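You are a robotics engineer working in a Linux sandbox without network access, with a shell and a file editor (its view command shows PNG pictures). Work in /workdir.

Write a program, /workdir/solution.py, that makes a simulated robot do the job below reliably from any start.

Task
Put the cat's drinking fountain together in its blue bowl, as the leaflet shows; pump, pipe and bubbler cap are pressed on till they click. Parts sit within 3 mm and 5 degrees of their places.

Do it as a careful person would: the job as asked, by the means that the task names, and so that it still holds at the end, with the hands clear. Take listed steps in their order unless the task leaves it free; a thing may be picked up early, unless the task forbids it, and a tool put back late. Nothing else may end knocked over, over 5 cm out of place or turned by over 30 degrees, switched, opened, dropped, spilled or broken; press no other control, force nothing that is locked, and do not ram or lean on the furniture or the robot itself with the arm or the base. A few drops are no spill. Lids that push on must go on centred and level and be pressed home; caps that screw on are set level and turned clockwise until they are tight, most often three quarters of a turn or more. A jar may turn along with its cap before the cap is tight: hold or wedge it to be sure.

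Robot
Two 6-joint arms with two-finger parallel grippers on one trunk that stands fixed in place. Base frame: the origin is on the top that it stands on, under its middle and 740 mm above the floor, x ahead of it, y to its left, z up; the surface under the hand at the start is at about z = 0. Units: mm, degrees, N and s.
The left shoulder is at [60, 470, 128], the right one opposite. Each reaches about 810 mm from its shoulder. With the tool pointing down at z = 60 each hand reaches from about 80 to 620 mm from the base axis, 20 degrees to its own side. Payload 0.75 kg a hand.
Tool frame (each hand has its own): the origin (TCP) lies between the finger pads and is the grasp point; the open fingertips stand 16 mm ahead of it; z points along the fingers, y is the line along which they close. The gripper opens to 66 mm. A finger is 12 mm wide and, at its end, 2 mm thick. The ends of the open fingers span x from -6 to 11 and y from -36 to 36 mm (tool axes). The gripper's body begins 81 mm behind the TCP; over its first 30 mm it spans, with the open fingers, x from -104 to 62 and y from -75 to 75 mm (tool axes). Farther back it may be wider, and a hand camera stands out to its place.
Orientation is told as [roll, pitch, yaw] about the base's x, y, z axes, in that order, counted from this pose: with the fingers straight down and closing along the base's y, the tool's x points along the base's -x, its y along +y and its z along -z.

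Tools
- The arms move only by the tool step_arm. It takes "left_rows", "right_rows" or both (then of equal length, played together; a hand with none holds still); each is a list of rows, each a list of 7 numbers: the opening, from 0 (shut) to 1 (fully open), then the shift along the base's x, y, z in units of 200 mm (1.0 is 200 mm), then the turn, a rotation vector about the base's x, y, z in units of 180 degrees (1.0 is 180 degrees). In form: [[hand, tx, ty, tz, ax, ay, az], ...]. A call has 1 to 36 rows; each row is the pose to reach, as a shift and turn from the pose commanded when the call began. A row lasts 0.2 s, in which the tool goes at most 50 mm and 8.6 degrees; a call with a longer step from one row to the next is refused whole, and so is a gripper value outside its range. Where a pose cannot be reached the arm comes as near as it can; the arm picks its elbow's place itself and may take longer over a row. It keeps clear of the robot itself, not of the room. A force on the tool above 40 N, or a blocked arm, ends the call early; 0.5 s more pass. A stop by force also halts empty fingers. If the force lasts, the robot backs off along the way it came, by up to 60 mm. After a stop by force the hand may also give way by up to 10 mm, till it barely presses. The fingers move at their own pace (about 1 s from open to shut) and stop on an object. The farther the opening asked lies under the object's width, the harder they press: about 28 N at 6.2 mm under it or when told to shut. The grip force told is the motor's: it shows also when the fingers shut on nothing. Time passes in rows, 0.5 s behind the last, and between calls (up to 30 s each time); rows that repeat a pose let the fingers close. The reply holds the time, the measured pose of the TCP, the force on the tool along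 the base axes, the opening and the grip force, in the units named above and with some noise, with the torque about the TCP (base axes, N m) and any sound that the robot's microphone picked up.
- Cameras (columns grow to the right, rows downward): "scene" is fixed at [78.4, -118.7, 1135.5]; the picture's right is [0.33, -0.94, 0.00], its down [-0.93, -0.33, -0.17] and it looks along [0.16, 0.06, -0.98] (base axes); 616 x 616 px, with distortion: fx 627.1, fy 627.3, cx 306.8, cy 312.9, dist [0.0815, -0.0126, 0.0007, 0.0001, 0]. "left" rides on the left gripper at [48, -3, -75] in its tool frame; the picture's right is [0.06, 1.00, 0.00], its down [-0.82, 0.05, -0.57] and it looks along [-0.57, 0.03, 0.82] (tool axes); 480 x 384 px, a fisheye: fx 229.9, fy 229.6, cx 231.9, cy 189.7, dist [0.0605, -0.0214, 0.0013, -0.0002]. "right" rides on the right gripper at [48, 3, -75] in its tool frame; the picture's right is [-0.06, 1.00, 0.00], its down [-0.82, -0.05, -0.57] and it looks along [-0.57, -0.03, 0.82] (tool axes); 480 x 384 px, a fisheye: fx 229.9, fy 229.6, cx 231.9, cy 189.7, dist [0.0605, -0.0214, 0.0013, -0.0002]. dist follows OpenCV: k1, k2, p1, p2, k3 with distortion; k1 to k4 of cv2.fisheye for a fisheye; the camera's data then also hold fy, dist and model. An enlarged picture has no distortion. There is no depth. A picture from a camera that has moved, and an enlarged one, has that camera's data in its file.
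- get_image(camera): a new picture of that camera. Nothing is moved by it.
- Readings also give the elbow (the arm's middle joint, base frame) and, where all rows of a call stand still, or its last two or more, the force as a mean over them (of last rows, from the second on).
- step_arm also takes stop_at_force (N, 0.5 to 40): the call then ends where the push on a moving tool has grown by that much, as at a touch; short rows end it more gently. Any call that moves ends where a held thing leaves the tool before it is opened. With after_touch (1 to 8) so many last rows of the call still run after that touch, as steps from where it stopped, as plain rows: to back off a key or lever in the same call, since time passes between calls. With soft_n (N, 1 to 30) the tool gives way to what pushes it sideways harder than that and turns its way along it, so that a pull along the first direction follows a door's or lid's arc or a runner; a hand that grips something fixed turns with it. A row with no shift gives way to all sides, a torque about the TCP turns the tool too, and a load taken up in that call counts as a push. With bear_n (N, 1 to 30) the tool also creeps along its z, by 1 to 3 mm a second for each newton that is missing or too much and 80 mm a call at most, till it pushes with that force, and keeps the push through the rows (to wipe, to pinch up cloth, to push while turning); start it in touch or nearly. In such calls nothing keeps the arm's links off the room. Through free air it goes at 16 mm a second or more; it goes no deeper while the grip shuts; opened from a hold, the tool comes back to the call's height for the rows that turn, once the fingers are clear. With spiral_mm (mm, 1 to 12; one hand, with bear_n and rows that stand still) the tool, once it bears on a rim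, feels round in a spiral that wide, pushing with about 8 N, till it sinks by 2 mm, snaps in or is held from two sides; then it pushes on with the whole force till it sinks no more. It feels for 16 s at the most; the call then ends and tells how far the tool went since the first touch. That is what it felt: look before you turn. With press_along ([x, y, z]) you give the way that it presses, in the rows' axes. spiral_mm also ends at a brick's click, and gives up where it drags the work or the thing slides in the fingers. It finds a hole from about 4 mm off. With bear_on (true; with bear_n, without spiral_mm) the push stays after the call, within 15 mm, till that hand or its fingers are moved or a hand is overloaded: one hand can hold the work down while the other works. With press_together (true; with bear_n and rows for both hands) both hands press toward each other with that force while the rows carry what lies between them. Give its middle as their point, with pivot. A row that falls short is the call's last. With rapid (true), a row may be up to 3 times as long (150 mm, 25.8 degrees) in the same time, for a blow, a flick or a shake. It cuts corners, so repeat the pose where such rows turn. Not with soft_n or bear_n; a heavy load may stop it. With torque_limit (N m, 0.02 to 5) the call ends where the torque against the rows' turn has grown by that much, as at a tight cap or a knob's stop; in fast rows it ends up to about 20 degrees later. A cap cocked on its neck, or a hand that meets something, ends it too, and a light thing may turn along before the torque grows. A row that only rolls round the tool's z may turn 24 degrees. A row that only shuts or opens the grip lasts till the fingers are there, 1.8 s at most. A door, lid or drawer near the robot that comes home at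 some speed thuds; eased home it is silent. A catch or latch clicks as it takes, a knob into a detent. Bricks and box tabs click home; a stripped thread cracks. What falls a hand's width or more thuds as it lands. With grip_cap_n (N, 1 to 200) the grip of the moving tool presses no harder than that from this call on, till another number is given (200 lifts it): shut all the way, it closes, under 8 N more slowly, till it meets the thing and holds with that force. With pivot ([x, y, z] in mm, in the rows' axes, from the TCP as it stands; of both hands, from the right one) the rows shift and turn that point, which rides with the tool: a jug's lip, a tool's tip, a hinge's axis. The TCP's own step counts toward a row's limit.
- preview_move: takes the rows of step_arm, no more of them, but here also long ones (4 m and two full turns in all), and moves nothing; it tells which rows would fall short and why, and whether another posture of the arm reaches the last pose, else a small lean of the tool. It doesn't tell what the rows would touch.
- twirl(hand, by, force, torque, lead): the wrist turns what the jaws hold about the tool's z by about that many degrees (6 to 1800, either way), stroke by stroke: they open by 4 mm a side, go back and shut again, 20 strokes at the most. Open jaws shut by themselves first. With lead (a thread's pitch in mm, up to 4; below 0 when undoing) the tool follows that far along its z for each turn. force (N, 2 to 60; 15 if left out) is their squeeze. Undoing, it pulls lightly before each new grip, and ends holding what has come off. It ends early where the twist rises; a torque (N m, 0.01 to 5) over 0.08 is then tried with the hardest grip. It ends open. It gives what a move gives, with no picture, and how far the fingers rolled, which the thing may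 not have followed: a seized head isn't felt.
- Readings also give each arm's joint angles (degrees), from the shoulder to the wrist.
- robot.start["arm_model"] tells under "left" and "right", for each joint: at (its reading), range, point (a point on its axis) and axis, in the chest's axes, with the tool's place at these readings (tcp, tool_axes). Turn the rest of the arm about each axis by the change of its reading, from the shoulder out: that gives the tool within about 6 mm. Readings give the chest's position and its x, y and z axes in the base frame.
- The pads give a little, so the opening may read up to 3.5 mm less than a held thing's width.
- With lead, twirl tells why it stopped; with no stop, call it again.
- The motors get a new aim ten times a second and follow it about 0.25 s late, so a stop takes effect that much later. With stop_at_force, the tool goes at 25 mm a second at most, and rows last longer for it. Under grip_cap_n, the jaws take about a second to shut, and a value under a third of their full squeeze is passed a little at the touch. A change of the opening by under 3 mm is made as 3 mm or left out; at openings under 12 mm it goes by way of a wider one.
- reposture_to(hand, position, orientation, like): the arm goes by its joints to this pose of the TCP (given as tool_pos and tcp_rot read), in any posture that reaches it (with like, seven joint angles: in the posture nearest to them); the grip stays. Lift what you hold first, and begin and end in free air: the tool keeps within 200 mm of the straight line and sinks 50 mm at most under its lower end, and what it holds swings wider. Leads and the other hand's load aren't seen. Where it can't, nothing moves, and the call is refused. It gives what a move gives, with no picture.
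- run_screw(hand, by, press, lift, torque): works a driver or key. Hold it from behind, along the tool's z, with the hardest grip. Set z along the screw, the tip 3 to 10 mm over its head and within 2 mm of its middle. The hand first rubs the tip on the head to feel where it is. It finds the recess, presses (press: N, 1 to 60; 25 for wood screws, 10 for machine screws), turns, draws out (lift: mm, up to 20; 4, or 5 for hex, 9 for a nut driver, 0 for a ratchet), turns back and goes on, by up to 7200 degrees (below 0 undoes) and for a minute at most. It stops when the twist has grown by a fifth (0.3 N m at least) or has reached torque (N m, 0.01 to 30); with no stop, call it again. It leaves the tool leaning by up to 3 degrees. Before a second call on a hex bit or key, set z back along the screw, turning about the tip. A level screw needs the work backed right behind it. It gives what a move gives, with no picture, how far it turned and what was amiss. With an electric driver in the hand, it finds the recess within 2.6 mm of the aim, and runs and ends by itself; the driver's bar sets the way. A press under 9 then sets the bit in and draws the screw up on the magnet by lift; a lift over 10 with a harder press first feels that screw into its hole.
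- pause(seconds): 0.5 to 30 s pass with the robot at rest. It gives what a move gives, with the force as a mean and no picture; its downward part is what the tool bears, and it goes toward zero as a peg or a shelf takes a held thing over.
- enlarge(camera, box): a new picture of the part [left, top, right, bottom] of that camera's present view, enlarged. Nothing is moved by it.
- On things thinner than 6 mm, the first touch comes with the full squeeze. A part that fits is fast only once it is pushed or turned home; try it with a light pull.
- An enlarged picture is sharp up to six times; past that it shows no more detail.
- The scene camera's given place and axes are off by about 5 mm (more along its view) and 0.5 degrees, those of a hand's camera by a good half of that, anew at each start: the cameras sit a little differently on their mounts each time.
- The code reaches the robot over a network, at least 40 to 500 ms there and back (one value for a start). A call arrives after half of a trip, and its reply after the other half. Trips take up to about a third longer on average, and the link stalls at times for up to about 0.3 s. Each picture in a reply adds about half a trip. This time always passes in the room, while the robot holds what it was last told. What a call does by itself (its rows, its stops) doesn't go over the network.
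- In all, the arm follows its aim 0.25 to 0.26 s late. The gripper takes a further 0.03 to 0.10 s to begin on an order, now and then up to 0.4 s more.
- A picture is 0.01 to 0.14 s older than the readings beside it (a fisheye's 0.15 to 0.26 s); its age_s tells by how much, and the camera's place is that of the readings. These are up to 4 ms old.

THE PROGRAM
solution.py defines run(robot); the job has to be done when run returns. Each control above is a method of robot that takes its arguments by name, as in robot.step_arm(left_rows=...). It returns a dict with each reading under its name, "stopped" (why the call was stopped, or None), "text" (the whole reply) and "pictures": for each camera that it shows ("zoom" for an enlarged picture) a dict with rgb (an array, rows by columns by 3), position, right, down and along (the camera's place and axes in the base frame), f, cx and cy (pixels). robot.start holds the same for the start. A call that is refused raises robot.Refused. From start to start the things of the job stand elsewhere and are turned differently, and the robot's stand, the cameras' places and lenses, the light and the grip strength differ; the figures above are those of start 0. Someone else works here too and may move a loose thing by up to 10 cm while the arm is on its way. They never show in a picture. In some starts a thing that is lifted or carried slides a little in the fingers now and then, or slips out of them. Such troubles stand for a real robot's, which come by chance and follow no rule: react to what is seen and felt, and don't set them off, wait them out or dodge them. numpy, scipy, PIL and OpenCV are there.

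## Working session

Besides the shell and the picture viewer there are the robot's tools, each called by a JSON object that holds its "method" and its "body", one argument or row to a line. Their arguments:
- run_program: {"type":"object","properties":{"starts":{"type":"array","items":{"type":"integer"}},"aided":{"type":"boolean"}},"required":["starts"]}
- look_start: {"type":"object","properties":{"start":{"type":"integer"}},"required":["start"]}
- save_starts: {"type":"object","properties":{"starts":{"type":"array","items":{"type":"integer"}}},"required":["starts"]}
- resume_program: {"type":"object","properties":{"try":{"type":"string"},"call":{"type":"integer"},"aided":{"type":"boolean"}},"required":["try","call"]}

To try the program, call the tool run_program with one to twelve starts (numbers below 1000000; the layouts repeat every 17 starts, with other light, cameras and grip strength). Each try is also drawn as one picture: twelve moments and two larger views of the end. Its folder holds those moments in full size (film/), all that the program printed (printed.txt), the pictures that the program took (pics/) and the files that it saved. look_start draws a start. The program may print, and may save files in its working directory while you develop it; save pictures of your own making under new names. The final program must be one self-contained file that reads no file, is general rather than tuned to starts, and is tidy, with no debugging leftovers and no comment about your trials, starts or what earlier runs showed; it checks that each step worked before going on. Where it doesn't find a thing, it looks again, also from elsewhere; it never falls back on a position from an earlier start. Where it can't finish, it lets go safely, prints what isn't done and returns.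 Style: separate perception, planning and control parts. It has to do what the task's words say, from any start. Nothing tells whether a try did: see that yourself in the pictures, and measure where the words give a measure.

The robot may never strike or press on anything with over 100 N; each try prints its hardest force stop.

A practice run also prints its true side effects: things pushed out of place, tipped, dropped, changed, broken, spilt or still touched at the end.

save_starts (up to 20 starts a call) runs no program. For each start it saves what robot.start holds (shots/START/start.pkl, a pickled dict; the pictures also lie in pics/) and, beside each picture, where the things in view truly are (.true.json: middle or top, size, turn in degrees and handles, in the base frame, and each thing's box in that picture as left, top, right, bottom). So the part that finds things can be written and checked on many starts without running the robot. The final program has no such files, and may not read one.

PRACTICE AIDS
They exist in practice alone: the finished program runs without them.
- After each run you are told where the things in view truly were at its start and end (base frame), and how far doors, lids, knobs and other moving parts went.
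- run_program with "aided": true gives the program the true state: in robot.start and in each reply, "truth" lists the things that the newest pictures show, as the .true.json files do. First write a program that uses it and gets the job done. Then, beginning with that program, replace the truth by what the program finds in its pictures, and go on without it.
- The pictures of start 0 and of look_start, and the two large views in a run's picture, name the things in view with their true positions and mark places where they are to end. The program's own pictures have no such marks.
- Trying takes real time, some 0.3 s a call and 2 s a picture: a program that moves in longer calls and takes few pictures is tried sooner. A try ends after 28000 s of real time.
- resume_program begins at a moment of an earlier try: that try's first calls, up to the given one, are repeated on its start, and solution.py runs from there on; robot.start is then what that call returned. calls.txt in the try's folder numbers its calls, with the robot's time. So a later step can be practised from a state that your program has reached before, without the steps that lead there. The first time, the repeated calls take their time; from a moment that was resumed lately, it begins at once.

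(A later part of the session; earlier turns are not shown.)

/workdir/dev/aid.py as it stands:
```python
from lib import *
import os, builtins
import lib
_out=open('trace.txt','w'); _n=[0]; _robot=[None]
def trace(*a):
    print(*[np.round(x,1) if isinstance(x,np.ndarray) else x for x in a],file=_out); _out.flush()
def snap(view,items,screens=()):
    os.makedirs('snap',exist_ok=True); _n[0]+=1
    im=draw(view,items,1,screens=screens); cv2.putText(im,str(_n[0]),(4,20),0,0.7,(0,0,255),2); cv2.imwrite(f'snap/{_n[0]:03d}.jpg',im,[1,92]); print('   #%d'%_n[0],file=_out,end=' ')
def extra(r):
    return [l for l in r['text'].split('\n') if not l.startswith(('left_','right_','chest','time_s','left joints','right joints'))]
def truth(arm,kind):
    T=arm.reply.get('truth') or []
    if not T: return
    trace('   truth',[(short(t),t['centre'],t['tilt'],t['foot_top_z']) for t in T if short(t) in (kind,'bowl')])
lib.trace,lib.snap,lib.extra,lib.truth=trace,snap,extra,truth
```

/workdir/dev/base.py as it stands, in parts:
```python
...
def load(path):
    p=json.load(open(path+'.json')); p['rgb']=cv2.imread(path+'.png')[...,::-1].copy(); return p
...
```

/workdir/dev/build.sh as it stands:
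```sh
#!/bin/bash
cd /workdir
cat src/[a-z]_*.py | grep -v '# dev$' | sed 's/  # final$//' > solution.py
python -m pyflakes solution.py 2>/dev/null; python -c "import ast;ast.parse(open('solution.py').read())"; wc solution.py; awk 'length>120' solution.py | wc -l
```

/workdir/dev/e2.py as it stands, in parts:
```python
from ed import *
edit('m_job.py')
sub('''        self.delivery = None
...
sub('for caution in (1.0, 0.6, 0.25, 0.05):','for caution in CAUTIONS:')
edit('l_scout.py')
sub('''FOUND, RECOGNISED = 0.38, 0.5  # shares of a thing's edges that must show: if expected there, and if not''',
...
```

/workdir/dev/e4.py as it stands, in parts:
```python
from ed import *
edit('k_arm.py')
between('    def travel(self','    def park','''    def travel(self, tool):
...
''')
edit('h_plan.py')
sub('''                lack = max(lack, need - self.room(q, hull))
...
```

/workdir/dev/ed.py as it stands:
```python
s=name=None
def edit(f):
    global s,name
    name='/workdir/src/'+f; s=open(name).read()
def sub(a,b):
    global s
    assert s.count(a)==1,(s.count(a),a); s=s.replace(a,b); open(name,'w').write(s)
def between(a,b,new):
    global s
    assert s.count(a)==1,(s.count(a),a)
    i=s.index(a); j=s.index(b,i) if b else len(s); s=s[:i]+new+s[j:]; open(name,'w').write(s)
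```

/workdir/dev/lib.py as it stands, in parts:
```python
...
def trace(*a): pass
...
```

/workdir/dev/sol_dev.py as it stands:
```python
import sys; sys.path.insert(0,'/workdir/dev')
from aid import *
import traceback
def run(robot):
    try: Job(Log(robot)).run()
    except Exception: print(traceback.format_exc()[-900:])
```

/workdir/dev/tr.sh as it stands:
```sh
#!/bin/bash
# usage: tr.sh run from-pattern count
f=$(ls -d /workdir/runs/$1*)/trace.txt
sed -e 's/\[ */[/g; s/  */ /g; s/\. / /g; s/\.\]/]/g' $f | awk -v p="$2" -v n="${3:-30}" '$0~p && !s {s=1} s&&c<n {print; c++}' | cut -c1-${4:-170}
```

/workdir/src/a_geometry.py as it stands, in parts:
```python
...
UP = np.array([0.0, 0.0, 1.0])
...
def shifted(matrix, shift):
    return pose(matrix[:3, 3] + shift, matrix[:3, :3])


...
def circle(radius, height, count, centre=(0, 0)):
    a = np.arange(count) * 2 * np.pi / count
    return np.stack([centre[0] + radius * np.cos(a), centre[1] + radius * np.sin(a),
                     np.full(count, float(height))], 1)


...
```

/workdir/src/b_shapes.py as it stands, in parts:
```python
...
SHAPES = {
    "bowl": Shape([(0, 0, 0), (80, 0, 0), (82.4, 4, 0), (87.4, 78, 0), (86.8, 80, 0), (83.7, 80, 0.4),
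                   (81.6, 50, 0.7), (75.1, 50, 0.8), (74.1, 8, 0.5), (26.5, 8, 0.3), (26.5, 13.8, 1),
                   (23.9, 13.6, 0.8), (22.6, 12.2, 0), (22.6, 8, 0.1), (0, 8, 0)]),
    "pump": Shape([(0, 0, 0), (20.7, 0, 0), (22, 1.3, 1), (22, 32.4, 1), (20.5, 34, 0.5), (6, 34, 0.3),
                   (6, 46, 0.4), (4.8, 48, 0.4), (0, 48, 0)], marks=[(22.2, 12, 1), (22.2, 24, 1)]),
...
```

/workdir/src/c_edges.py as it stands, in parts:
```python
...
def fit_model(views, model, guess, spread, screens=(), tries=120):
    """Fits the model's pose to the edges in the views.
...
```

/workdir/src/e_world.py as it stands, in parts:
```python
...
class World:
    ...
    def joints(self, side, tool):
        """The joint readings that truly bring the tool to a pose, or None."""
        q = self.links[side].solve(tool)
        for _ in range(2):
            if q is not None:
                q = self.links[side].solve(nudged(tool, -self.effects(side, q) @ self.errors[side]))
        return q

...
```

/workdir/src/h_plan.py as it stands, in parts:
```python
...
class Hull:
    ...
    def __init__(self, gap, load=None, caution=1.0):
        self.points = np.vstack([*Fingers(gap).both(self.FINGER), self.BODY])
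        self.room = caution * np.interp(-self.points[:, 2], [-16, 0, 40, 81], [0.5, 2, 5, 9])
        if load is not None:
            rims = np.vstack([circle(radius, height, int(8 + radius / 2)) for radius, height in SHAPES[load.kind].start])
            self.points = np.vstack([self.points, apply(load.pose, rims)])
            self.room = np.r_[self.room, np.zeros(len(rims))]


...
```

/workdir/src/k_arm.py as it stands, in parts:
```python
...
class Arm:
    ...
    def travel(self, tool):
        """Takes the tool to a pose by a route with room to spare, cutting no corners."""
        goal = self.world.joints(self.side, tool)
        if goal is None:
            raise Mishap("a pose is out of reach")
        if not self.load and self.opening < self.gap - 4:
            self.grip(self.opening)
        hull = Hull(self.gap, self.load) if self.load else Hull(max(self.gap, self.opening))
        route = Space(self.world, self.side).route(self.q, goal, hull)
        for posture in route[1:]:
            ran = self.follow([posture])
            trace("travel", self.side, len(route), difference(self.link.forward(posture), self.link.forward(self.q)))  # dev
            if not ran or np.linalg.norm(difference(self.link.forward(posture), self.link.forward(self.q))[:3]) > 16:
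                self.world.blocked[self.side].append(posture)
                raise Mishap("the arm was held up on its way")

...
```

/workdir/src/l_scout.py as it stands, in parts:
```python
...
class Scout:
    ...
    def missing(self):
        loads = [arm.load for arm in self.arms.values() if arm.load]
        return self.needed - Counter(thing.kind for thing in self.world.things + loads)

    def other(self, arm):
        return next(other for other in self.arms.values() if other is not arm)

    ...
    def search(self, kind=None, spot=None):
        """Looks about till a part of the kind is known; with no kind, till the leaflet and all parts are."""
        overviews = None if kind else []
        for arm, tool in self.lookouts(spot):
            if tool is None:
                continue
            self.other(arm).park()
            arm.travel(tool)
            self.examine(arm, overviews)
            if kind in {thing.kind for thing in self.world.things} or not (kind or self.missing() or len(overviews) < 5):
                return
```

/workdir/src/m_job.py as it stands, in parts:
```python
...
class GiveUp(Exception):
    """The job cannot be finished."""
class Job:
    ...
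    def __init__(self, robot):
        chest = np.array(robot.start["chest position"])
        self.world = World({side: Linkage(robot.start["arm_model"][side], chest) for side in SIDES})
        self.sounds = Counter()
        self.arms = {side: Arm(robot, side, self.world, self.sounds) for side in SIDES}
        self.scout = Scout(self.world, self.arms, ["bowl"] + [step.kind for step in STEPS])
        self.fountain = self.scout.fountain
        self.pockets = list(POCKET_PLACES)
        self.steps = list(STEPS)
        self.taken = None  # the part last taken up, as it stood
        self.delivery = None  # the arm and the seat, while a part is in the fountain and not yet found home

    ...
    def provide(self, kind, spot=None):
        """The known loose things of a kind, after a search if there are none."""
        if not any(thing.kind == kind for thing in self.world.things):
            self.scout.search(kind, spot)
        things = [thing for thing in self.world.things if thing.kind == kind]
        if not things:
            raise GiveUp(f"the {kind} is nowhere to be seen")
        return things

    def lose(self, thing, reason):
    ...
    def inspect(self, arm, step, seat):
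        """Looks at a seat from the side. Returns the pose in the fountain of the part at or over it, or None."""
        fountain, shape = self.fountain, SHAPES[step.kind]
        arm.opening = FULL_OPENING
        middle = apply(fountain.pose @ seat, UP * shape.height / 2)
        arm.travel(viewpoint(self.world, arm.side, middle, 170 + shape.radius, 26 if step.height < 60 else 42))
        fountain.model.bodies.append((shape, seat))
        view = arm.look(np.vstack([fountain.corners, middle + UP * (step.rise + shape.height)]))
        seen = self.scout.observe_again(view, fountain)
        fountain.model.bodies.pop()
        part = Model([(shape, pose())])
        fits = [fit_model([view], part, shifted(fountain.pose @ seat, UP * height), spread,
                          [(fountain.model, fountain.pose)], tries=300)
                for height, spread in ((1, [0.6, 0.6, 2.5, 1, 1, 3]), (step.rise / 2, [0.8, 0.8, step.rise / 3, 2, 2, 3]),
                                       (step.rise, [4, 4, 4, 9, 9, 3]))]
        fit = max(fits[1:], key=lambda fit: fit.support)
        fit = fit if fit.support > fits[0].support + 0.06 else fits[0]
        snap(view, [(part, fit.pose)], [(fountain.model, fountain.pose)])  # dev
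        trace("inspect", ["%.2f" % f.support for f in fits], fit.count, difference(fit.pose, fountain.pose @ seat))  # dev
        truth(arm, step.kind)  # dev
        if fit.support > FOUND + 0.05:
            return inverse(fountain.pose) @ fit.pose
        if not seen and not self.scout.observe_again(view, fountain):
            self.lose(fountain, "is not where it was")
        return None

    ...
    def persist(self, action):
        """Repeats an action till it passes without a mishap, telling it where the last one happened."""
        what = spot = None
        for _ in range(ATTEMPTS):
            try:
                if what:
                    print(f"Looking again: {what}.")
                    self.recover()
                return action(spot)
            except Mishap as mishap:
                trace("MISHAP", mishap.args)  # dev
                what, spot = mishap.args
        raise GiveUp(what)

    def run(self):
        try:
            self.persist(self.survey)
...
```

```bash
cd /workdir/dev; cat > e5.py <<'E'
from ed import *
edit('k_arm.py')
sub('''        goal = self.world.joints(self.side, tool)
        if goal is None:''','''        goal = None if tool is None else self.world.joints(self.side, tool)
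        if goal is None:''')
edit('h_plan.py')
sub('''            rims = np.vstack([circle(radius, height, int(8 + radius / 2)) for radius, height in SHAPES[load.kind].start])
''','''            rims = np.vstack([circle(r, z, int(8 + r / 2)) for r, z in SHAPES[load.kind].start])
''')
edit('l_scout.py')
sub('''            if kind in {thing.kind for thing in self.world.things} or not (kind or self.missing() or len(overviews) < 5):
                return''','''            if self.known(kind) if kind else len(overviews) >= 5 and not self.missing():
                return''')
sub('''    def other(self, arm):''','''    def known(self, kind):
        return [thing for thing in self.world.things if thing.kind == kind]

    def other(self, arm):''')
edit('m_job.py')
sub('''        if not any(thing.kind == kind for thing in self.world.things):
            self.scout.search(kind, spot)
        things = [thing for thing in self.world.things if thing.kind == kind]
        if not things:
            raise GiveUp(f"the {kind} is nowhere to be seen")
        return things
''','''        if not self.scout.known(kind):
            self.scout.search(kind, spot)
        if not self.scout.known(kind):
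            raise GiveUp(f"the {kind} is nowhere to be seen")
        return self.scout.known(kind)
''')
sub('''        fits = [fit_model([view], part, shifted(fountain.pose @ seat, UP * height), spread,
                          [(fountain.model, fountain.pose)], tries=300)
                for height, spread in ((1, [0.6, 0.6, 2.5, 1, 1, 3]), (step.rise / 2, [0.8, 0.8, step.rise / 3, 2, 2, 3]),
                                       (step.rise, [4, 4, 4, 9, 9, 3]))]
''','''        home, halfway, on_top = [0.6, 0.6, 2.5, 1, 1, 3], [0.8, 0.8, step.rise / 3, 2, 2, 3], [4, 4, 4, 9, 9, 3]
        fits = [fit_model([view], part, shifted(fountain.pose @ seat, UP * height), spread,
                          [(fountain.model, fountain.pose)], tries=300)
                for height, spread in ((1, home), (step.rise / 2, halfway), (step.rise, on_top))]
''')
sub('''                what, spot = mishap.args
''','''                what, spot = mishap.args
            except (self.robot.Refused, np.linalg.LinAlgError, cv2.error) as error:
                trace("MISHAP", repr(error))  # dev
                what, spot = f"a picture could not be used ({error})", None
''')
sub('''        chest = np.array(robot.start["chest position"])
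''','''        self.robot, chest = robot, np.array(robot.start["chest position"])
''')
E
python e5.py; grep -n "Refused" base.py; cd ..; ./dev/build.sh
```

```text
66:    def __init__(s,robot): s.robot=robot; s.start=robot.start; s.Refused=robot.Refused; s.f=open('log.pkl','wb'); pickle.dump(('start',{},robot.start),s.f)
 1997 11572 98039 solution.py
0
```

{"method": "run_program", "body": {
  "starts": [63,53,54]
}}

```text
start 63: the program ran to its end; ended at 547 s after 397 calls; force stops 0; side effects: none; picture: runs/017_start63/film.png
truly, at the start (base frame, mm): fountain bowl middle [305.0, 30.0, 40.0], turned -90.0 degrees; foam sleeve middle [183.0, 185.0, 13.0], turned 93.0 degrees; filter tray middle [343.0, 338.0, 12.0], turned 81.0 degrees; filter pod middle [175.0, -163.0, 9.0], turned -111.0 degrees; filter pod middle [268.0, -166.0, 9.0], turned -87.0 degrees; filter pod middle [338.0, -117.0, 9.0], turned 119.0 degrees; drinking dish middle [236.0, -328.0, 10.0], turned -163.0 degrees; seal ring middle [487.0, 258.0, 5.0], turned -88.0 degrees; spill cup middle [424.0, -421.0, 10.0], turned 112.0 degrees; water pump middle [111.0, 51.0, 24.0], turned -94.0 degrees; riser pipe middle [432.0, 26.0, 11.0], turned 89.0 degrees; bubbler cap middle [412.0, -327.0, 12.0], turned -125.0 degrees; leaflet middle [572.0, -71.0, 133.0], turned -92.0 degrees
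truly, at the end (base frame, mm): fountain bowl middle [305.0, 30.0, 40.0], turned -90.0 degrees; foam sleeve middle [304.0, 30.0, 27.0], turned 92.0 degrees; filter tray middle [306.0, 31.0, 62.0], turned 46.0 degrees; drinking dish middle [306.0, 31.0, 85.0], turned -178.0 degrees; seal ring middle [305.0, 30.0, 100.0], turned -116.0 degrees; spill cup middle [305.0, 29.0, 115.0], turned -171.0 degrees; riser pipe middle [305.0, 30.0, 87.0], turned -165.0 degrees; bubbler cap middle [305.0, 30.0, 134.0], turned -108.0 degrees
The fountain is put together.

start 53: the program ran to its end; ended at 571 s after 398 calls; force stops 0; side effects: none; picture: runs/017_start53/film.png
truly, at the start (base frame, mm): fountain bowl middle [369.0, 63.0, 40.0], turned -90.0 degrees; foam sleeve middle [99.0, -3.0, 13.0], turned 35.0 degrees; filter tray middle [350.0, 409.0, 12.0], turned 14.0 degrees; filter pod middle [158.0, -190.0, 9.0], turned 89.0 degrees; filter pod middle [235.0, 72.0, 9.0], turned 49.0 degrees; filter pod middle [459.0, -72.0, 9.0], turned 154.0 degrees; drinking dish middle [290.0, -381.0, 10.0], turned 159.0 degrees; seal ring middle [363.0, -72.0, 5.0], turned -180.0 degrees; spill cup middle [322.0, -175.0, 10.0], turned -167.0 degrees; water pump middle [193.0, -124.0, 24.0], turned -71.0 degrees; riser pipe middle [522.0, 288.0, 11.0], turned 48.0 degrees; bubbler cap middle [471.0, -360.0, 12.0], turned 138.0 degrees
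truly, at the end (base frame, mm): fountain bowl middle [369.0, 63.0, 40.0], turned -90.0 degrees; filter tray middle [369.0, 63.0, 62.0], turned -12.0 degrees; filter pod middle [335.0, 95.0, 62.0], turned 7.0 degrees; filter pod middle [415.0, 79.0, 62.0], turned 126.0 degrees; drinking dish middle [369.0, 64.0, 85.0], turned 101.0 degrees; seal ring middle [369.0, 63.0, 100.0], turned 155.0 degrees; spill cup middle [369.0, 64.0, 115.0], turned 166.0 degrees; riser pipe middle [369.0, 63.0, 87.0], turned -149.0 degrees; bubbler cap middle [369.0, 63.0, 134.0], turned -129.0 degrees
Looking again: the pump is not where it was.
The fountain is put together.

start 54: the program ran to its end; ended at 647 s after 406 calls; force stops 0; side effects: none; picture: runs/017_start54/film.png
truly, at the start (base frame, mm): fountain bowl middle [309.0, 61.0, 40.0], turned -86.0 degrees; foam sleeve middle [408.0, 255.0, 13.0], turned 136.0 degrees; filter tray middle [311.0, 397.0, 12.0], turned -179.0 degrees; filter pod middle [297.0, 212.0, 9.0], turned -92.0 degrees; filter pod middle [295.0, -87.0, 9.0], turned 151.0 degrees; filter pod middle [387.0, -99.0, 9.0], turned 180.0 degrees; drinking dish middle [275.0, -265.0, 10.0], turned -80.0 degrees; seal ring middle [106.0, 16.0, 5.0], turned 10.0 degrees; spill cup middle [558.0, -161.0, 10.0], turned 104.0 degrees; water pump middle [186.0, 211.0, 24.0], turned 178.0 degrees; riser pipe middle [451.0, 89.0, 11.0], turned 87.0 degrees; bubbler cap middle [444.0, -242.0, 12.0], turned -163.0 degrees; leaflet middle [604.0, 174.0, 133.0], turned -95.0 degrees
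truly, at the end (base frame, mm): fountain bowl middle [309.0, 61.0, 40.0], turned -86.0 degrees; foam sleeve middle [309.0, 60.0, 27.0], turned 101.0 degrees; filter tray middle [309.0, 62.0, 62.0], turned 151.0 degrees; filter pod middle [263.0, 60.0, 62.0], turned -51.0 degrees; filter pod middle [333.0, 103.0, 62.0], turned -134.0 degrees; drinking dish middle [309.0, 61.0, 85.0], turned -21.0 degrees; seal ring middle [309.0, 61.0, 100.0], turned -71.0 degrees; spill cup middle [309.0, 62.0, 115.0], turned 135.0 degrees; water pump middle [309.0, 61.0, 32.0], turned 179.0 degrees; riser pipe middle [309.0, 61.0, 87.0], turned -147.0 degrees; bubbler cap middle [309.0, 61.0, 134.0], turned -104.0 degrees
The fountain is put together.
```

View /workdir/runs/017_start54/film.png

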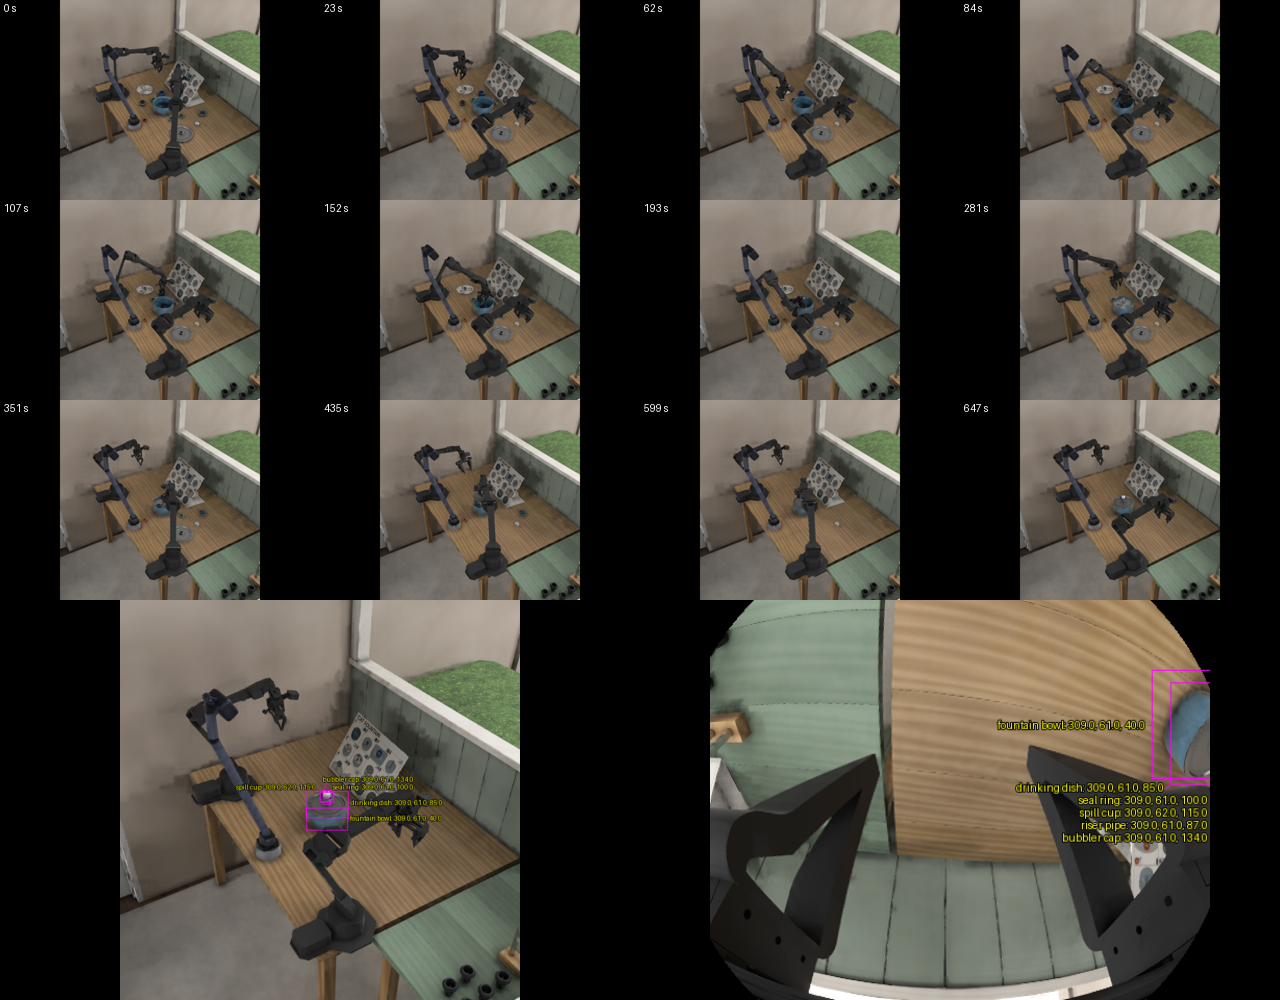

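```bash
cd /workdir; cp solution.py dev/good_017.py; ls runs/017_start54; cat runs/017_start54/printed.txt; cp dev/sol_dev.py solution.py
```

```text
calls.txt
film
film.png
pics
printed.txt
solution.py
The fountain is put together.
```

{"method": "run_program", "body": {
  "starts": [55,56,57,58,59,60,61,62,64,65,66,67],
  "aided": true
}}

```text
start 55: the program ran to its end; ended at 543 s after 356 calls; force stops 0; side effects: none; picture: runs/018_start55/film.png
truly, at the start (base frame, mm): fountain bowl middle [305.0, 30.0, 40.0], turned -90.0 degrees; foam sleeve middle [378.0, 217.0, 13.0], turned -137.0 degrees; filter tray middle [248.0, 369.0, 12.0], turned -100.0 degrees; filter pod middle [260.0, -109.0, 9.0], turned 90.0 degrees; filter pod middle [134.0, 58.0, 9.0], turned 15.0 degrees; filter pod middle [369.0, -136.0, 9.0], turned -140.0 degrees; drinking dish middle [353.0, -378.0, 10.0], turned -105.0 degrees; seal ring middle [234.0, 183.0, 5.0], turned -105.0 degrees; spill cup middle [454.0, -180.0, 10.0], turned -70.0 degrees; water pump middle [151.0, 177.0, 24.0], turned -136.0 degrees; riser pipe middle [492.0, 419.0, 11.0], turned -69.0 degrees; bubbler cap middle [567.0, -205.0, 12.0], turned -39.0 degrees; leaflet middle [573.0, 100.0, 133.0], turned -91.0 degrees
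truly, at the end (base frame, mm): fountain bowl middle [305.0, 30.0, 40.0], turned -90.0 degrees; foam sleeve middle [306.0, 30.0, 27.0], turned -154.0 degrees; filter tray middle [304.0, 30.0, 62.0], turned -136.0 degrees; filter pod middle [291.0, -14.0, 62.0], turned -126.0 degrees; drinking dish middle [305.0, 29.0, 85.0], turned -62.0 degrees; seal ring middle [305.0, 30.0, 100.0], turned -104.0 degrees; spill cup middle [305.0, 30.0, 115.0], turned -40.0 degrees; riser pipe middle [305.0, 30.0, 87.0], turned -153.0 degrees; bubbler cap middle [305.0, 30.0, 134.0], turned -9.0 degrees
The fountain is put together.

start 56: the program ran to its end; ended at 672 s after 378 calls; force stops 0; side effects: none; picture: runs/018_start56/film.png
truly, at the start (base frame, mm): fountain bowl middle [315.0, 6.0, 40.0], turned -76.0 degrees; foam sleeve middle [414.0, 317.0, 13.0], turned -133.0 degrees; filter tray middle [245.0, 382.0, 12.0], turned 55.0 degrees; filter pod middle [112.0, -115.0, 9.0], turned 82.0 degrees; filter pod middle [163.0, 92.0, 9.0], turned -80.0 degrees; filter pod middle [218.0, 175.0, 9.0], turned 14.0 degrees; drinking dish middle [297.0, -399.0, 10.0], turned -90.0 degrees; seal ring middle [303.0, 167.0, 5.0], turned -44.0 degrees; spill cup middle [418.0, -201.0, 10.0], turned -28.0 degrees; water pump middle [162.0, -32.0, 24.0], turned 69.0 degrees; riser pipe middle [524.0, 334.0, 11.0], turned 90.0 degrees; bubbler cap middle [475.0, -336.0, 12.0], turned -126.0 degrees; leaflet middle [609.0, 45.0, 133.0], turned -90.0 degrees
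truly, at the end (base frame, mm): fountain bowl middle [315.0, 6.0, 40.0], turned -76.0 degrees; foam sleeve middle [316.0, 6.0, 27.0], turned -166.0 degrees; filter tray middle [315.0, 6.0, 62.0], turned 15.0 degrees; filter pod middle [348.0, 40.0, 62.0], turned -46.0 degrees; drinking dish middle [315.0, 6.0, 85.0], turned -59.0 degrees; seal ring middle [315.0, 6.0, 100.0], turned -68.0 degrees; spill cup middle [314.0, 6.0, 115.0], turned 3.0 degrees; riser pipe middle [315.0, 6.0, 87.0], turned -162.0 degrees; bubbler cap middle [315.0, 6.0, 134.0], turned -80.0 degrees
The fountain is put together.

start 57: the program ran to its end; ended at 553 s after 400 calls; force stops 0; side effects: none; picture: runs/018_start57/film.png
truly, at the start (base frame, mm): fountain bowl middle [344.0, 57.0, 40.0], turned -79.0 degrees; foam sleeve middle [284.0, 214.0, 13.0], turned -7.0 degrees; filter tray middle [233.0, 459.0, 12.0], turned -32.0 degrees; filter pod middle [182.0, 5.0, 9.0], turned 145.0 degrees; filter pod middle [149.0, -120.0, 9.0], turned 163.0 degrees; filter pod middle [397.0, -99.0, 9.0], turned -67.0 degrees; drinking dish middle [257.0, -345.0, 10.0], turned 138.0 degrees; seal ring middle [490.0, 354.0, 5.0], turned 27.0 degrees; spill cup middle [495.0, -263.0, 10.0], turned 30.0 degrees; water pump middle [95.0, 134.0, 24.0], turned -60.0 degrees; riser pipe middle [406.0, 368.0, 11.0], turned -110.0 degrees; bubbler cap middle [586.0, -241.0, 12.0], turned -73.0 degrees; leaflet middle [622.0, 20.0, 133.0], turned -88.0 degrees
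truly, at the end (base frame, mm): fountain bowl middle [344.0, 57.0, 40.0], turned -79.0 degrees; foam sleeve middle [344.0, 57.0, 27.0], turned -15.0 degrees; filter tray middle [345.0, 57.0, 62.0], turned 165.0 degrees; filter pod middle [358.0, 102.0, 62.0], turned 131.0 degrees; filter pod middle [378.0, 24.0, 62.0], turned -17.0 degrees; drinking dish middle [344.0, 57.0, 85.0], turned 123.0 degrees; seal ring middle [344.0, 57.0, 100.0], turned -10.0 degrees; spill cup middle [344.0, 56.0, 115.0], turned 44.0 degrees; riser pipe middle [344.0, 57.0, 87.0], turned -147.0 degrees; bubbler cap middle [344.0, 57.0, 134.0], turned -57.0 degrees
The fountain is put together.

start 58: the program ran to its end; ended at 588 s after 416 calls; force stops 0; side effects: none; picture: runs/018_start58/film.png
truly, at the start (base frame, mm): fountain bowl middle [305.0, 80.0, 40.0], turned -90.0 degrees; foam sleeve middle [147.0, 22.0, 13.0], turned -97.0 degrees; filter tray middle [347.0, 346.0, 12.0], turned -73.0 degrees; filter pod middle [380.0, -52.0, 9.0], turned -129.0 degrees; filter pod middle [183.0, -110.0, 9.0], turned 112.0 degrees; filter pod middle [485.0, -156.0, 9.0], turned 60.0 degrees; drinking dish middle [199.0, -285.0, 10.0], turned 29.0 degrees; seal ring middle [68.0, 269.0, 5.0], turned -150.0 degrees; spill cup middle [415.0, -294.0, 10.0], turned -27.0 degrees; water pump middle [580.0, 401.0, 24.0], turned -16.0 degrees; riser pipe middle [440.0, 99.0, 11.0], turned 93.0 degrees; bubbler cap middle [614.0, -168.0, 12.0], turned 116.0 degrees; leaflet middle [613.0, 112.0, 133.0], turned -84.0 degrees
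truly, at the end (base frame, mm): fountain bowl middle [305.0, 80.0, 40.0], turned -90.0 degrees; filter tray middle [305.0, 81.0, 62.0], turned -105.0 degrees; filter pod middle [260.0, 93.0, 62.0], turned -178.0 degrees; filter pod middle [339.0, 115.0, 62.0], turned 60.0 degrees; drinking dish middle [306.0, 80.0, 85.0], turned -1.0 degrees; seal ring middle [305.0, 80.0, 100.0], turned -150.0 degrees; spill cup middle [306.0, 80.0, 115.0], turned -26.0 degrees; water pump middle [305.0, 80.0, 32.0], turned -150.0 degrees; riser pipe middle [305.0, 80.0, 87.0], turned 24.0 degrees; bubbler cap middle [305.0, 80.0, 134.0], turned 145.0 degrees
The fountain is put together.

start 59: the program ran to its end; ended at 644 s after 428 calls; force stops 0; side effects: none; picture: runs/018_start59/film.png
truly, at the start (base frame, mm): fountain bowl middle [337.0, -41.0, 40.0], turned -87.0 degrees; foam sleeve middle [322.0, 129.0, 13.0], turned -128.0 degrees; filter tray middle [299.0, 363.0, 12.0], turned -16.0 degrees; filter pod middle [182.0, -79.0, 9.0], turned 100.0 degrees; filter pod middle [164.0, -12.0, 9.0], turned 102.0 degrees; filter pod middle [275.0, -183.0, 9.0], turned 128.0 degrees; drinking dish middle [245.0, -364.0, 10.0], turned 122.0 degrees; seal ring middle [377.0, 224.0, 5.0], turned -21.0 degrees; spill cup middle [446.0, -188.0, 10.0], turned 22.0 degrees; water pump middle [219.0, 155.0, 24.0], turned 35.0 degrees; riser pipe middle [588.0, 251.0, 11.0], turned 84.0 degrees; bubbler cap middle [422.0, -392.0, 12.0], turned -34.0 degrees; leaflet middle [614.0, -40.0, 133.0], turned -92.0 degrees
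truly, at the end (base frame, mm): fountain bowl middle [337.0, -41.0, 40.0], turned -87.0 degrees; filter tray middle [338.0, -41.0, 62.0], turned -14.0 degrees; filter pod middle [384.0, -27.0, 62.0], turned -107.0 degrees; filter pod middle [326.0, -86.0, 62.0], turned 143.0 degrees; drinking dish middle [338.0, -41.0, 85.0], turned 138.0 degrees; seal ring middle [338.0, -41.0, 100.0], turned -87.0 degrees; spill cup middle [337.0, -41.0, 115.0], turned 39.0 degrees; riser pipe middle [337.0, -41.0, 87.0], turned -180.0 degrees; bubbler cap middle [337.0, -41.0, 134.0], turned 10.0 degrees
Looking again: the pod is not where it was.
The fountain is put together.

start 60: the program ran to its end; ended at 712 s after 462 calls; force stops 0; side effects: none; picture: runs/018_start60/film.png
truly, at the start (base frame, mm): fountain bowl middle [305.0, 30.0, 40.0], turned -90.0 degrees; foam sleeve middle [100.0, 93.0, 13.0], turned -30.0 degrees; filter tray middle [172.0, 287.0, 12.0], turned -1.0 degrees; filter pod middle [87.0, -70.0, 9.0], turned 108.0 degrees; filter pod middle [160.0, -21.0, 9.0], turned 125.0 degrees; filter pod middle [303.0, 164.0, 9.0], turned -119.0 degrees; drinking dish middle [310.0, -187.0, 10.0], turned 88.0 degrees; seal ring middle [422.0, 183.0, 5.0], turned 85.0 degrees; spill cup middle [564.0, -243.0, 10.0], turned 49.0 degrees; water pump middle [381.0, 291.0, 24.0], turned 151.0 degrees; riser pipe middle [475.0, 391.0, 11.0], turned -30.0 degrees; bubbler cap middle [529.0, -346.0, 12.0], turned -114.0 degrees; leaflet middle [597.0, 64.0, 133.0], turned -100.0 degrees
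truly, at the end (base frame, mm): fountain bowl middle [305.0, 30.0, 40.0], turned -90.0 degrees; foam sleeve middle [304.0, 30.0, 27.0], turned -1.0 degrees; filter tray middle [306.0, 29.0, 62.0], turned 102.0 degrees; filter pod middle [352.0, 39.0, 62.0], turned 165.0 degrees; filter pod middle [292.0, -15.0, 62.0], turned 121.0 degrees; filter pod middle [275.0, 64.0, 62.0], turned -109.0 degrees; drinking dish middle [306.0, 30.0, 85.0], turned 71.0 degrees; seal ring middle [305.0, 30.0, 100.0], turned 71.0 degrees; spill cup middle [305.0, 30.0, 115.0], turned 77.0 degrees; water pump middle [305.0, 30.0, 32.0], turned 120.0 degrees; riser pipe middle [305.0, 30.0, 87.0], turned 28.0 degrees; bubbler cap middle [305.0, 30.0, 134.0], turned -70.0 degrees
Looking again: the sleeve left the fingers.
Looking again: the sleeve left the fingers.
The fountain is put together.

start 61: the program ran to its end; ended at 553 s after 381 calls; force stops 0; side effects: none; picture: runs/018_start61/film.png
truly, at the start (base frame, mm): fountain bowl middle [255.0, -20.0, 40.0], turned -90.0 degrees; foam sleeve middle [95.0, 78.0, 13.0], turned 167.0 degrees; filter tray middle [206.0, 298.0, 12.0], turned -115.0 degrees; filter pod middle [124.0, -183.0, 9.0], turned 42.0 degrees; filter pod middle [340.0, 131.0, 9.0], turned -2.0 degrees; filter pod middle [111.0, -57.0, 9.0], turned -154.0 degrees; drinking dish middle [226.0, -383.0, 10.0], turned 179.0 degrees; seal ring middle [382.0, -23.0, 5.0], turned 42.0 degrees; spill cup middle [395.0, -427.0, 10.0], turned 100.0 degrees; water pump middle [463.0, 351.0, 24.0], turned -50.0 degrees; riser pipe middle [219.0, 135.0, 11.0], turned 27.0 degrees; bubbler cap middle [238.0, -239.0, 12.0], turned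 16.0 degrees; leaflet middle [543.0, 18.0, 133.0], turned -89.0 degrees
truly, at the end (base frame, mm): fountain bowl middle [255.0, -20.0, 40.0], turned -90.0 degrees; filter tray middle [256.0, -20.0, 62.0], turned -89.0 degrees; filter pod middle [279.0, 20.0, 62.0], turned -60.0 degrees; drinking dish middle [256.0, -19.0, 85.0], turned 119.0 degrees; seal ring middle [254.0, -20.0, 100.0], turned -61.0 degrees; spill cup middle [255.0, -21.0, 115.0], turned 164.0 degrees; water pump middle [255.0, -20.0, 32.0], turned -96.0 degrees; riser pipe middle [255.0, -20.0, 87.0], turned 26.0 degrees; bubbler cap middle [255.0, -20.0, 134.0], turned 35.0 degrees
The fountain is put together.

start 62: the program ran to its end; ended at 537 s after 366 calls; force stops 0; side effects: none; picture: runs/018_start62/film.png
truly, at the start (base frame, mm): fountain bowl middle [248.0, 80.0, 40.0], turned -90.0 degrees; foam sleeve middle [52.0, 156.0, 13.0], turned 2.0 degrees; filter tray middle [313.0, 422.0, 12.0], turned -103.0 degrees; filter pod middle [100.0, 58.0, 9.0], turned -88.0 degrees; filter pod middle [267.0, -61.0, 9.0], turned -20.0 degrees; filter pod middle [529.0, -201.0, 9.0], turned -45.0 degrees; drinking dish middle [133.0, -230.0, 10.0], turned 134.0 degrees; seal ring middle [303.0, 248.0, 5.0], turned 124.0 degrees; spill cup middle [382.0, -175.0, 10.0], turned -82.0 degrees; water pump middle [185.0, 223.0, 24.0], turned 135.0 degrees; riser pipe middle [404.0, 101.0, 11.0], turned 105.0 degrees; bubbler cap middle [453.0, -195.0, 12.0], turned 22.0 degrees; leaflet middle [553.0, 73.0, 133.0], turned -92.0 degrees
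truly, at the end (base frame, mm): fountain bowl middle [248.0, 80.0, 40.0], turned -90.0 degrees; filter tray middle [248.0, 80.0, 62.0], turned -151.0 degrees; filter pod middle [224.0, 41.0, 62.0], turned -21.0 degrees; drinking dish middle [248.0, 80.0, 85.0], turned 88.0 degrees; seal ring middle [249.0, 80.0, 100.0], turned 88.0 degrees; spill cup middle [249.0, 81.0, 115.0], turned -53.0 degrees; water pump middle [248.0, 80.0, 32.0], turned 134.0 degrees; riser pipe middle [248.0, 80.0, 87.0], turned 30.0 degrees; bubbler cap middle [248.0, 80.0, 134.0], turned 95.0 degrees
The fountain is put together.

start 64: the program ran to its end; ended at 627 s after 428 calls; force stops 0; side effects: none; picture: runs/018_start64/film.png
truly, at the start (base frame, mm): fountain bowl middle [360.0, -11.0, 40.0], turned -94.0 degrees; foam sleeve middle [261.0, 185.0, 13.0], turned -126.0 degrees; filter tray middle [207.0, 350.0, 12.0], turned -89.0 degrees; filter pod middle [202.0, 47.0, 9.0], turned 77.0 degrees; filter pod middle [169.0, -81.0, 9.0], turned 138.0 degrees; filter pod middle [481.0, -381.0, 9.0], turned -86.0 degrees; drinking dish middle [286.0, -290.0, 10.0], turned -112.0 degrees; seal ring middle [357.0, 145.0, 5.0], turned -21.0 degrees; spill cup middle [451.0, -230.0, 10.0], turned -85.0 degrees; water pump middle [117.0, -5.0, 24.0], turned 67.0 degrees; riser pipe middle [459.0, 255.0, 11.0], turned -93.0 degrees; bubbler cap middle [563.0, -251.0, 12.0], turned 113.0 degrees; leaflet middle [595.0, 29.0, 133.0], turned -91.0 degrees
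truly, at the end (base frame, mm): fountain bowl middle [361.0, -11.0, 40.0], turned -94.0 degrees; foam sleeve middle [360.0, -10.0, 27.0], turned -130.0 degrees; filter tray middle [361.0, -11.0, 62.0], turned 16.0 degrees; filter pod middle [316.0, 0.0, 62.0], turned 109.0 degrees; drinking dish middle [361.0, -11.0, 85.0], turned -97.0 degrees; seal ring middle [361.0, -11.0, 100.0], turned -15.0 degrees; spill cup middle [361.0, -11.0, 115.0], turned -53.0 degrees; riser pipe middle [361.0, -11.0, 87.0], turned 72.0 degrees; bubbler cap middle [361.0, -11.0, 134.0], turned 52.0 degrees
Looking again: the tray cannot be put in as it is held.
The fountain is put together.

start 65: the program ran to its end; ended at 622 s after 396 calls; force stops 0; side effects: none; picture: runs/018_start65/film.png
truly, at the start (base frame, mm): fountain bowl middle [305.0, 80.0, 40.0], turned -90.0 degrees; foam sleeve middle [408.0, 223.0, 13.0], turned -172.0 degrees; filter tray middle [264.0, 389.0, 12.0], turned 153.0 degrees; filter pod middle [236.0, -52.0, 9.0], turned 20.0 degrees; filter pod middle [128.0, 99.0, 9.0], turned 86.0 degrees; filter pod middle [448.0, -285.0, 9.0], turned 104.0 degrees; drinking dish middle [272.0, -317.0, 10.0], turned 35.0 degrees; seal ring middle [406.0, 410.0, 5.0], turned -99.0 degrees; spill cup middle [388.0, -118.0, 10.0], turned -83.0 degrees; water pump middle [128.0, 183.0, 24.0], turned 43.0 degrees; riser pipe middle [222.0, 205.0, 11.0], turned -179.0 degrees; bubbler cap middle [452.0, -212.0, 12.0], turned -153.0 degrees; leaflet middle [572.0, 165.0, 133.0], turned -89.0 degrees
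truly, at the end (base frame, mm): fountain bowl middle [305.0, 80.0, 40.0], turned -90.0 degrees; foam sleeve middle [304.0, 80.0, 27.0], turned 163.0 degrees; filter tray middle [306.0, 81.0, 62.0], turned 121.0 degrees; filter pod middle [346.0, 106.0, 62.0], turned 165.0 degrees; drinking dish middle [305.0, 81.0, 85.0], turned 19.0 degrees; seal ring middle [305.0, 80.0, 100.0], turned -170.0 degrees; spill cup middle [305.0, 81.0, 115.0], turned -52.0 degrees; riser pipe middle [305.0, 80.0, 87.0], turned -146.0 degrees; bubbler cap middle [305.0, 80.0, 134.0], turned -149.0 degrees; leaflet middle [572.0, 165.0, 133.0], turned -89.0 degrees
Looking again: there is no room to set the ring down.
The fountain is put together.

start 66: the program ran to its end; ended at 571 s after 347 calls; force stops 0; side effects: none; picture: runs/018_start66/film.png
truly, at the start (base frame, mm): fountain bowl middle [347.0, 24.0, 40.0], turned -93.0 degrees; foam sleeve middle [188.0, 158.0, 13.0], turned 169.0 degrees; filter tray middle [225.0, 362.0, 12.0], turned 102.0 degrees; filter pod middle [204.0, 74.0, 9.0], turned 160.0 degrees; filter pod middle [103.0, 74.0, 9.0], turned -43.0 degrees; filter pod middle [363.0, -177.0, 9.0], turned 180.0 degrees; drinking dish middle [118.0, -179.0, 10.0], turned -169.0 degrees; seal ring middle [374.0, 200.0, 5.0], turned -35.0 degrees; spill cup middle [494.0, -345.0, 10.0], turned -99.0 degrees; water pump middle [433.0, 321.0, 24.0], turned 61.0 degrees; riser pipe middle [291.0, 189.0, 11.0], turned -59.0 degrees; bubbler cap middle [419.0, -126.0, 12.0], turned -106.0 degrees; leaflet middle [624.0, 74.0, 133.0], turned -104.0 degrees
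truly, at the end (base frame, mm): fountain bowl middle [347.0, 24.0, 40.0], turned -93.0 degrees; foam sleeve middle [348.0, 24.0, 27.0], turned 166.0 degrees; filter tray middle [348.0, 25.0, 62.0], turned 89.0 degrees; filter pod middle [396.0, 24.0, 62.0], turned 112.0 degrees; filter pod middle [324.0, -15.0, 62.0], turned -170.0 degrees; drinking dish middle [348.0, 25.0, 85.0], turned -154.0 degrees; seal ring middle [348.0, 25.0, 100.0], turned -48.0 degrees; spill cup middle [348.0, 24.0, 115.0], turned -55.0 degrees; water pump middle [347.0, 24.0, 32.0], turned 16.0 degrees; riser pipe middle [347.0, 24.0, 87.0], turned 57.0 degrees; bubbler cap middle [347.0, 24.0, 134.0], turned -92.0 degrees
The fountain is put together.

start 67: the program ran to its end; ended at 698 s after 373 calls; force stops 0; side effects: none; picture: runs/018_start67/film.png
truly, at the start (base frame, mm): fountain bowl middle [319.0, 40.0, 40.0], turned -97.0 degrees; foam sleeve middle [137.0, 26.0, 13.0], turned 72.0 degrees; filter tray middle [311.0, 438.0, 12.0], turned -118.0 degrees; filter pod middle [244.0, -108.0, 9.0], turned -10.0 degrees; filter pod middle [189.0, 279.0, 9.0], turned -148.0 degrees; filter pod middle [311.0, -109.0, 9.0], turned -63.0 degrees; drinking dish middle [308.0, -259.0, 10.0], turned 2.0 degrees; seal ring middle [378.0, 272.0, 5.0], turned 6.0 degrees; spill cup middle [497.0, -272.0, 10.0], turned 15.0 degrees; water pump middle [258.0, 239.0, 24.0], turned -78.0 degrees; riser pipe middle [543.0, 361.0, 11.0], turned -126.0 degrees; bubbler cap middle [402.0, -121.0, 12.0], turned 111.0 degrees; leaflet middle [574.0, 52.0, 133.0], turned -91.0 degrees
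truly, at the end (base frame, mm): fountain bowl middle [319.0, 40.0, 40.0], turned -97.0 degrees; filter tray middle [319.0, 41.0, 62.0], turned -164.0 degrees; filter pod middle [306.0, 85.0, 62.0], turned -146.0 degrees; drinking dish middle [319.0, 41.0, 85.0], turned -13.0 degrees; seal ring middle [318.0, 41.0, 100.0], turned -15.0 degrees; spill cup middle [319.0, 41.0, 115.0], turned 45.0 degrees; water pump middle [319.0, 40.0, 32.0], turned -94.0 degrees; riser pipe middle [319.0, 40.0, 87.0], turned -164.0 degrees; bubbler cap middle [319.0, 40.0, 134.0], turned 116.0 degrees
The fountain is put together.
```

```bash
cd /workdir/dev; cat > retr.py <<'E'
import sys,glob,re
for d in sorted(glob.glob(f'/workdir/runs/{sys.argv[1]}*')):
    out=[]
    for l in open(d+'/trace.txt'):
        if l.startswith('====='): out.append([l.split()[1],0,l.split()[2][0]+l.split()[3]])
        if l.startswith('entered'): out[-1][1]+=1
    print(d.split('/')[-1],' '.join('%s(%s):%d'%(k,g,n) for k,n,g in out if n!=1))
E
python retr.py 018; echo; ./tr.sh 018_start65 '===== ring' 75 150 | grep -E 'aligned|entered|tamped|truth|load|inspect|=====|MISH|pinch' | sed '/===== cup/,$d' | sed "s/('bowl.*80.0\]), //" ; echo;  ./tr.sh 018_start60 '===== sleeve' 120 150 | grep -E 'aligned|entered|tamped|load|inspect|=====|MISH|pinch|!!' | sed '/===== pipe/,$d'; echo; ./tr.sh 018_start64 '===== tray' 50 150 | grep -E 'aligned|entered|tamped|load|inspect|=====|MISH|pinch|!!|set down' | sed '/===== pod/,$d'
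```

```text
018_start55 pipe(l-90):0
018_start56 sleeve(l6):2 dish(r12):3 cup(r12):2
018_start57 pod(r12):2 dish(r24):3 ring(l6):2
018_start58 pump(l-6):2 sleeve(l0):2 pod(r12):2 ring(l-6):3
018_start59 pod(r0):0 dish(r6):3 ring(l18):2
018_start60 sleeve(l0):0 sleeve(l0):0 sleeve(l0):2 pod(l0):2 ring(l6):3
018_start61 sleeve(l6):2 ring(r6):2
018_start62 dish(r18):2
018_start64 sleeve(l6):2 pipe(l-99):0 pipe(l-75):2 tray(l18):0 dish(r12):2 cap(r-12):2
018_start65 dish(r24):2 ring(l0):4 cup(r24):2
018_start66 pipe(l-108):0
018_start67 pipe(l-90):0 pod(r6):2 cup(r18):2

===== ring left 0 0.6 421.9
pinch 30.6 30.9 1.0
 #143 load ring 0.51 0.33 1 690 [0.1 0.2 -0.7 0.2 -0.4 -0.8] 30.9
 #144 load ring 0.68 0.61 1 267 [-0.1 -0.2 -0.1 -0.7 -0.4 -0.1] 30.9
 #146 load ring 0.67 0.61 1 237 [0.1 0.1 -0.3 0.3 0.5 0.1] 30.9
aligned [-0.3 -0 -1.1 -0.7 -1.1 -2.7]
 truth [('ring', [306.0, 81.0, 143.0], 2, [137.0, 149.0])]
 #148 load ring 0.47 0.32 1 629 [0.2 -0.2 2.9 -8.2 -6.2 0.7] 31.3
entered [0.2 0.3 -3.1 8 5.1 -3.2] [3.0, -4.2, 2.0] 31.3
 #149 load ring 0.56 0.49 1 245 [-0.1 -0.3 -1.7 2.2 1.4 0 ] 31.6
aligned [0.2 0.4 -1.5 -1.2 -1 -0.5]
 truth [('ring', [306.0, 80.0, 143.0], 7, [136.0, 151.0])]
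 #151 load ring 0.42 0.32 1 616 [-0 0.7 1.3 8.7 2.7 0.3] 31.6
entered [-0.3 0.1 -2.1 -8.8 -2.8 -0.7] [4.1, -7.1, 1.4] 31.6
 #152 load ring 0.56 0.48 1 239 [0 -0.3 -0.5 -2.8 -0.8 0 ] 31.6
aligned [-0.1 -0.4 -0.2 1.1 0.1 -1.6]
 truth [('ring', [305.0, 82.0, 141.0], 3, [135.0, 147.0])]
 #154 load ring 0.47 0.37 1 558 [-2.2 3.5 6.6 13.7 10.3 -0.9] 31.3
entered [1.9 -2.3 -6.8 -13.8 -10.7 -1.4] [-4.5, 4.8, 1.5] 31.3
MISHAP ('there is no room to set the ring down', None)
 #155 load ring 0.63 0.53 1 231 [2.3 -3.7 -3.7 -4.6 -1.7 0.2] 31.3
 #157 load ring 0.71 0.58 1 211 [0.5 -1.1 -0.2 -1.6 -0.9 -0.1] 31.3
aligned [-0 0.5 1.1 2 1.3 2.4]
 truth [('ring', [306.0, 80.0, 140.0], 2, [134.0, 145.0])]
 #159 load ring 0.45 0.37 1 579 [-0.4 1.3 0.4 3.4 0.2 -0.9] 31.3
entered [0.2 0 -3.2 -2.3 0.3 3 ] [-0.4, 1.4, 2.6] 31.3
tamped [-1.4 0.5 -2 0.5 0.7 -0.3] 23.5 [2.6, -2.6, 1.4]
tamped [0.9 0.7 -2.5 -1.2 -0.8 -0.4] 23.5 [-0.1, 0.1, 0.5]
 #161 inspect ['0.68', '0.18', '0.32'] 125 [-0.3 -0.6 0.5 0.3 0 -0 ]
 truth [('ring', [306.0, 80.0, 100.0], 0, [95.0, 105.0])]

===== sleeve left 0 0.0 88.2
 !! left stopped in row 3 (left hand): the held thing left the tool; the commanded pose is now the measured one None 55.6
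pinch 56.8 55.6 0.6
 !! left stopped in row 3 (left hand): the held thing left the tool; the commanded pose is now the measured one None 55.9
pinch 55.92 55.9 0.9
 !! left stopped in row 2 (left hand): the held thing left the tool; the commanded pose is now the measured one None 50.8
pinch 55.04 50.8 1.6
 #67 load sleeve 0.08 0.15 1 461 [0.4 -1.5 1.2 -1.3 -1.7 -0.1] 55.4
MISHAP ('the sleeve left the fingers', array([98.5 , 89.5 , 80.66]))
===== sleeve left 0 0.0 118.8
pinch 56.8 56.7 0.2
 !! left stopped in row 3 (left hand): the held thing left the tool; the commanded pose is now the measured one None 55.2
pinch 55.92 55.2 1.5
 #80 load sleeve 0.07 0.10 1 464 [-0.2 -1.3 -0.8 -0.5 -0.2 0.3] 55.4
MISHAP ('the sleeve left the fingers', array([95.07, 90.46, 79.83]))
===== sleeve left 0 0.0 146.9
 !! left stopped in row 3 (left hand): the held thing left the tool; the commanded pose is now the measured one None 56.7
pinch 56.8 56.7 0.7
 !! left stopped in row 3 (left hand): the held thing left the tool; the commanded pose is now the measured one None 55.2
pinch 55.92 55.2 1.1
 #89 load sleeve 0.81 0.64 1 464 [0.5 -1.1 -1.1 -0.3 -0 0.2] 55.0
 #90 load sleeve 0.74 0.70 1 220 [-0.4 -0 -0.1 -0 0.4 0.2] 55.0
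 #92 load sleeve 0.76 0.72 1 222 [-0.1 -0 0.4 0.2 -0.2 0.5] 55.0
aligned [0.1 -1.4 -0.1 -0.7 -0.3 -0.5]
 #94 load sleeve 0.66 0.53 1 455 [0.7 -0.5 3 -4.7 -2.8 -1.2] 55.4
entered [0.3 -0.1 -6.1 3.6 2.1 1.3] [-0.1, 0.3, 3.3] 55.4
 #95 load sleeve 0.71 0.51 1 222 [0.3 -0.5 1.3 -0.1 -0.4 -0.1] 58.2
aligned [-0.2 0.7 -1.2 0.2 0.8 -0.8]
 #97 load sleeve 0.32 0.25 1 416 [-0.4 2.4 -1.3 1.6 3.4 -0.9] 58.4
entered [-1.6 0.8 -3 -1.8 -3.1 1.9] [-5.4, 6.8, 1.8] 58.4
tamped [-0.9 1.5 -3.9 -0.5 -0.4 -0.2] 50.0 [0.2, 0.3, 2.4]
tamped [1.6 -1.8 0.2 -0.8 -0.7 -0.1] 50.0 [2.7, -2.0, 1.3]
 #99 inspect ['0.77', '0.77', '0.41'] 151 [-0.7 0.3 0.4 -0.3 -0.5 -0 ]

===== tray left 18 1.5 219.5
 #99 load tray 0.61 0.61 12 826 [-0 -4.8 -1.3 -14.6 1.6 -1.2] 29.3
set down [-0.4 0.5 -0.4 -0.3 -0.7 -0 ]
MISHAP ('the tray cannot be put in as it is held', None)
===== tray left 18 1.3 255.1
 #103 load tray 0.58 0.58 1 864 [0.3 0.5 0.1 0 0 0 ] 29.1
 #104 load tray 0.59 0.59 1 864 [0 0.1 -0 0 -0 -0 ] 29.1
 #107 load tray 0.56 0.56 1 865 [-0 -0 0 -0 0 0] 29.1
aligned [0.2 -0.3 0 -1.1 -0.7 0.4]
entered [0.3 -0.4 0.6 -2.1 -1.3 0.8] [-0.9, 1.5, 0.6] 29.0
 #111 inspect ['0.54', '0.41', '0.14'] 1141 [-0.1 -0.1 0 -0.1 -0.3 0 ]
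```

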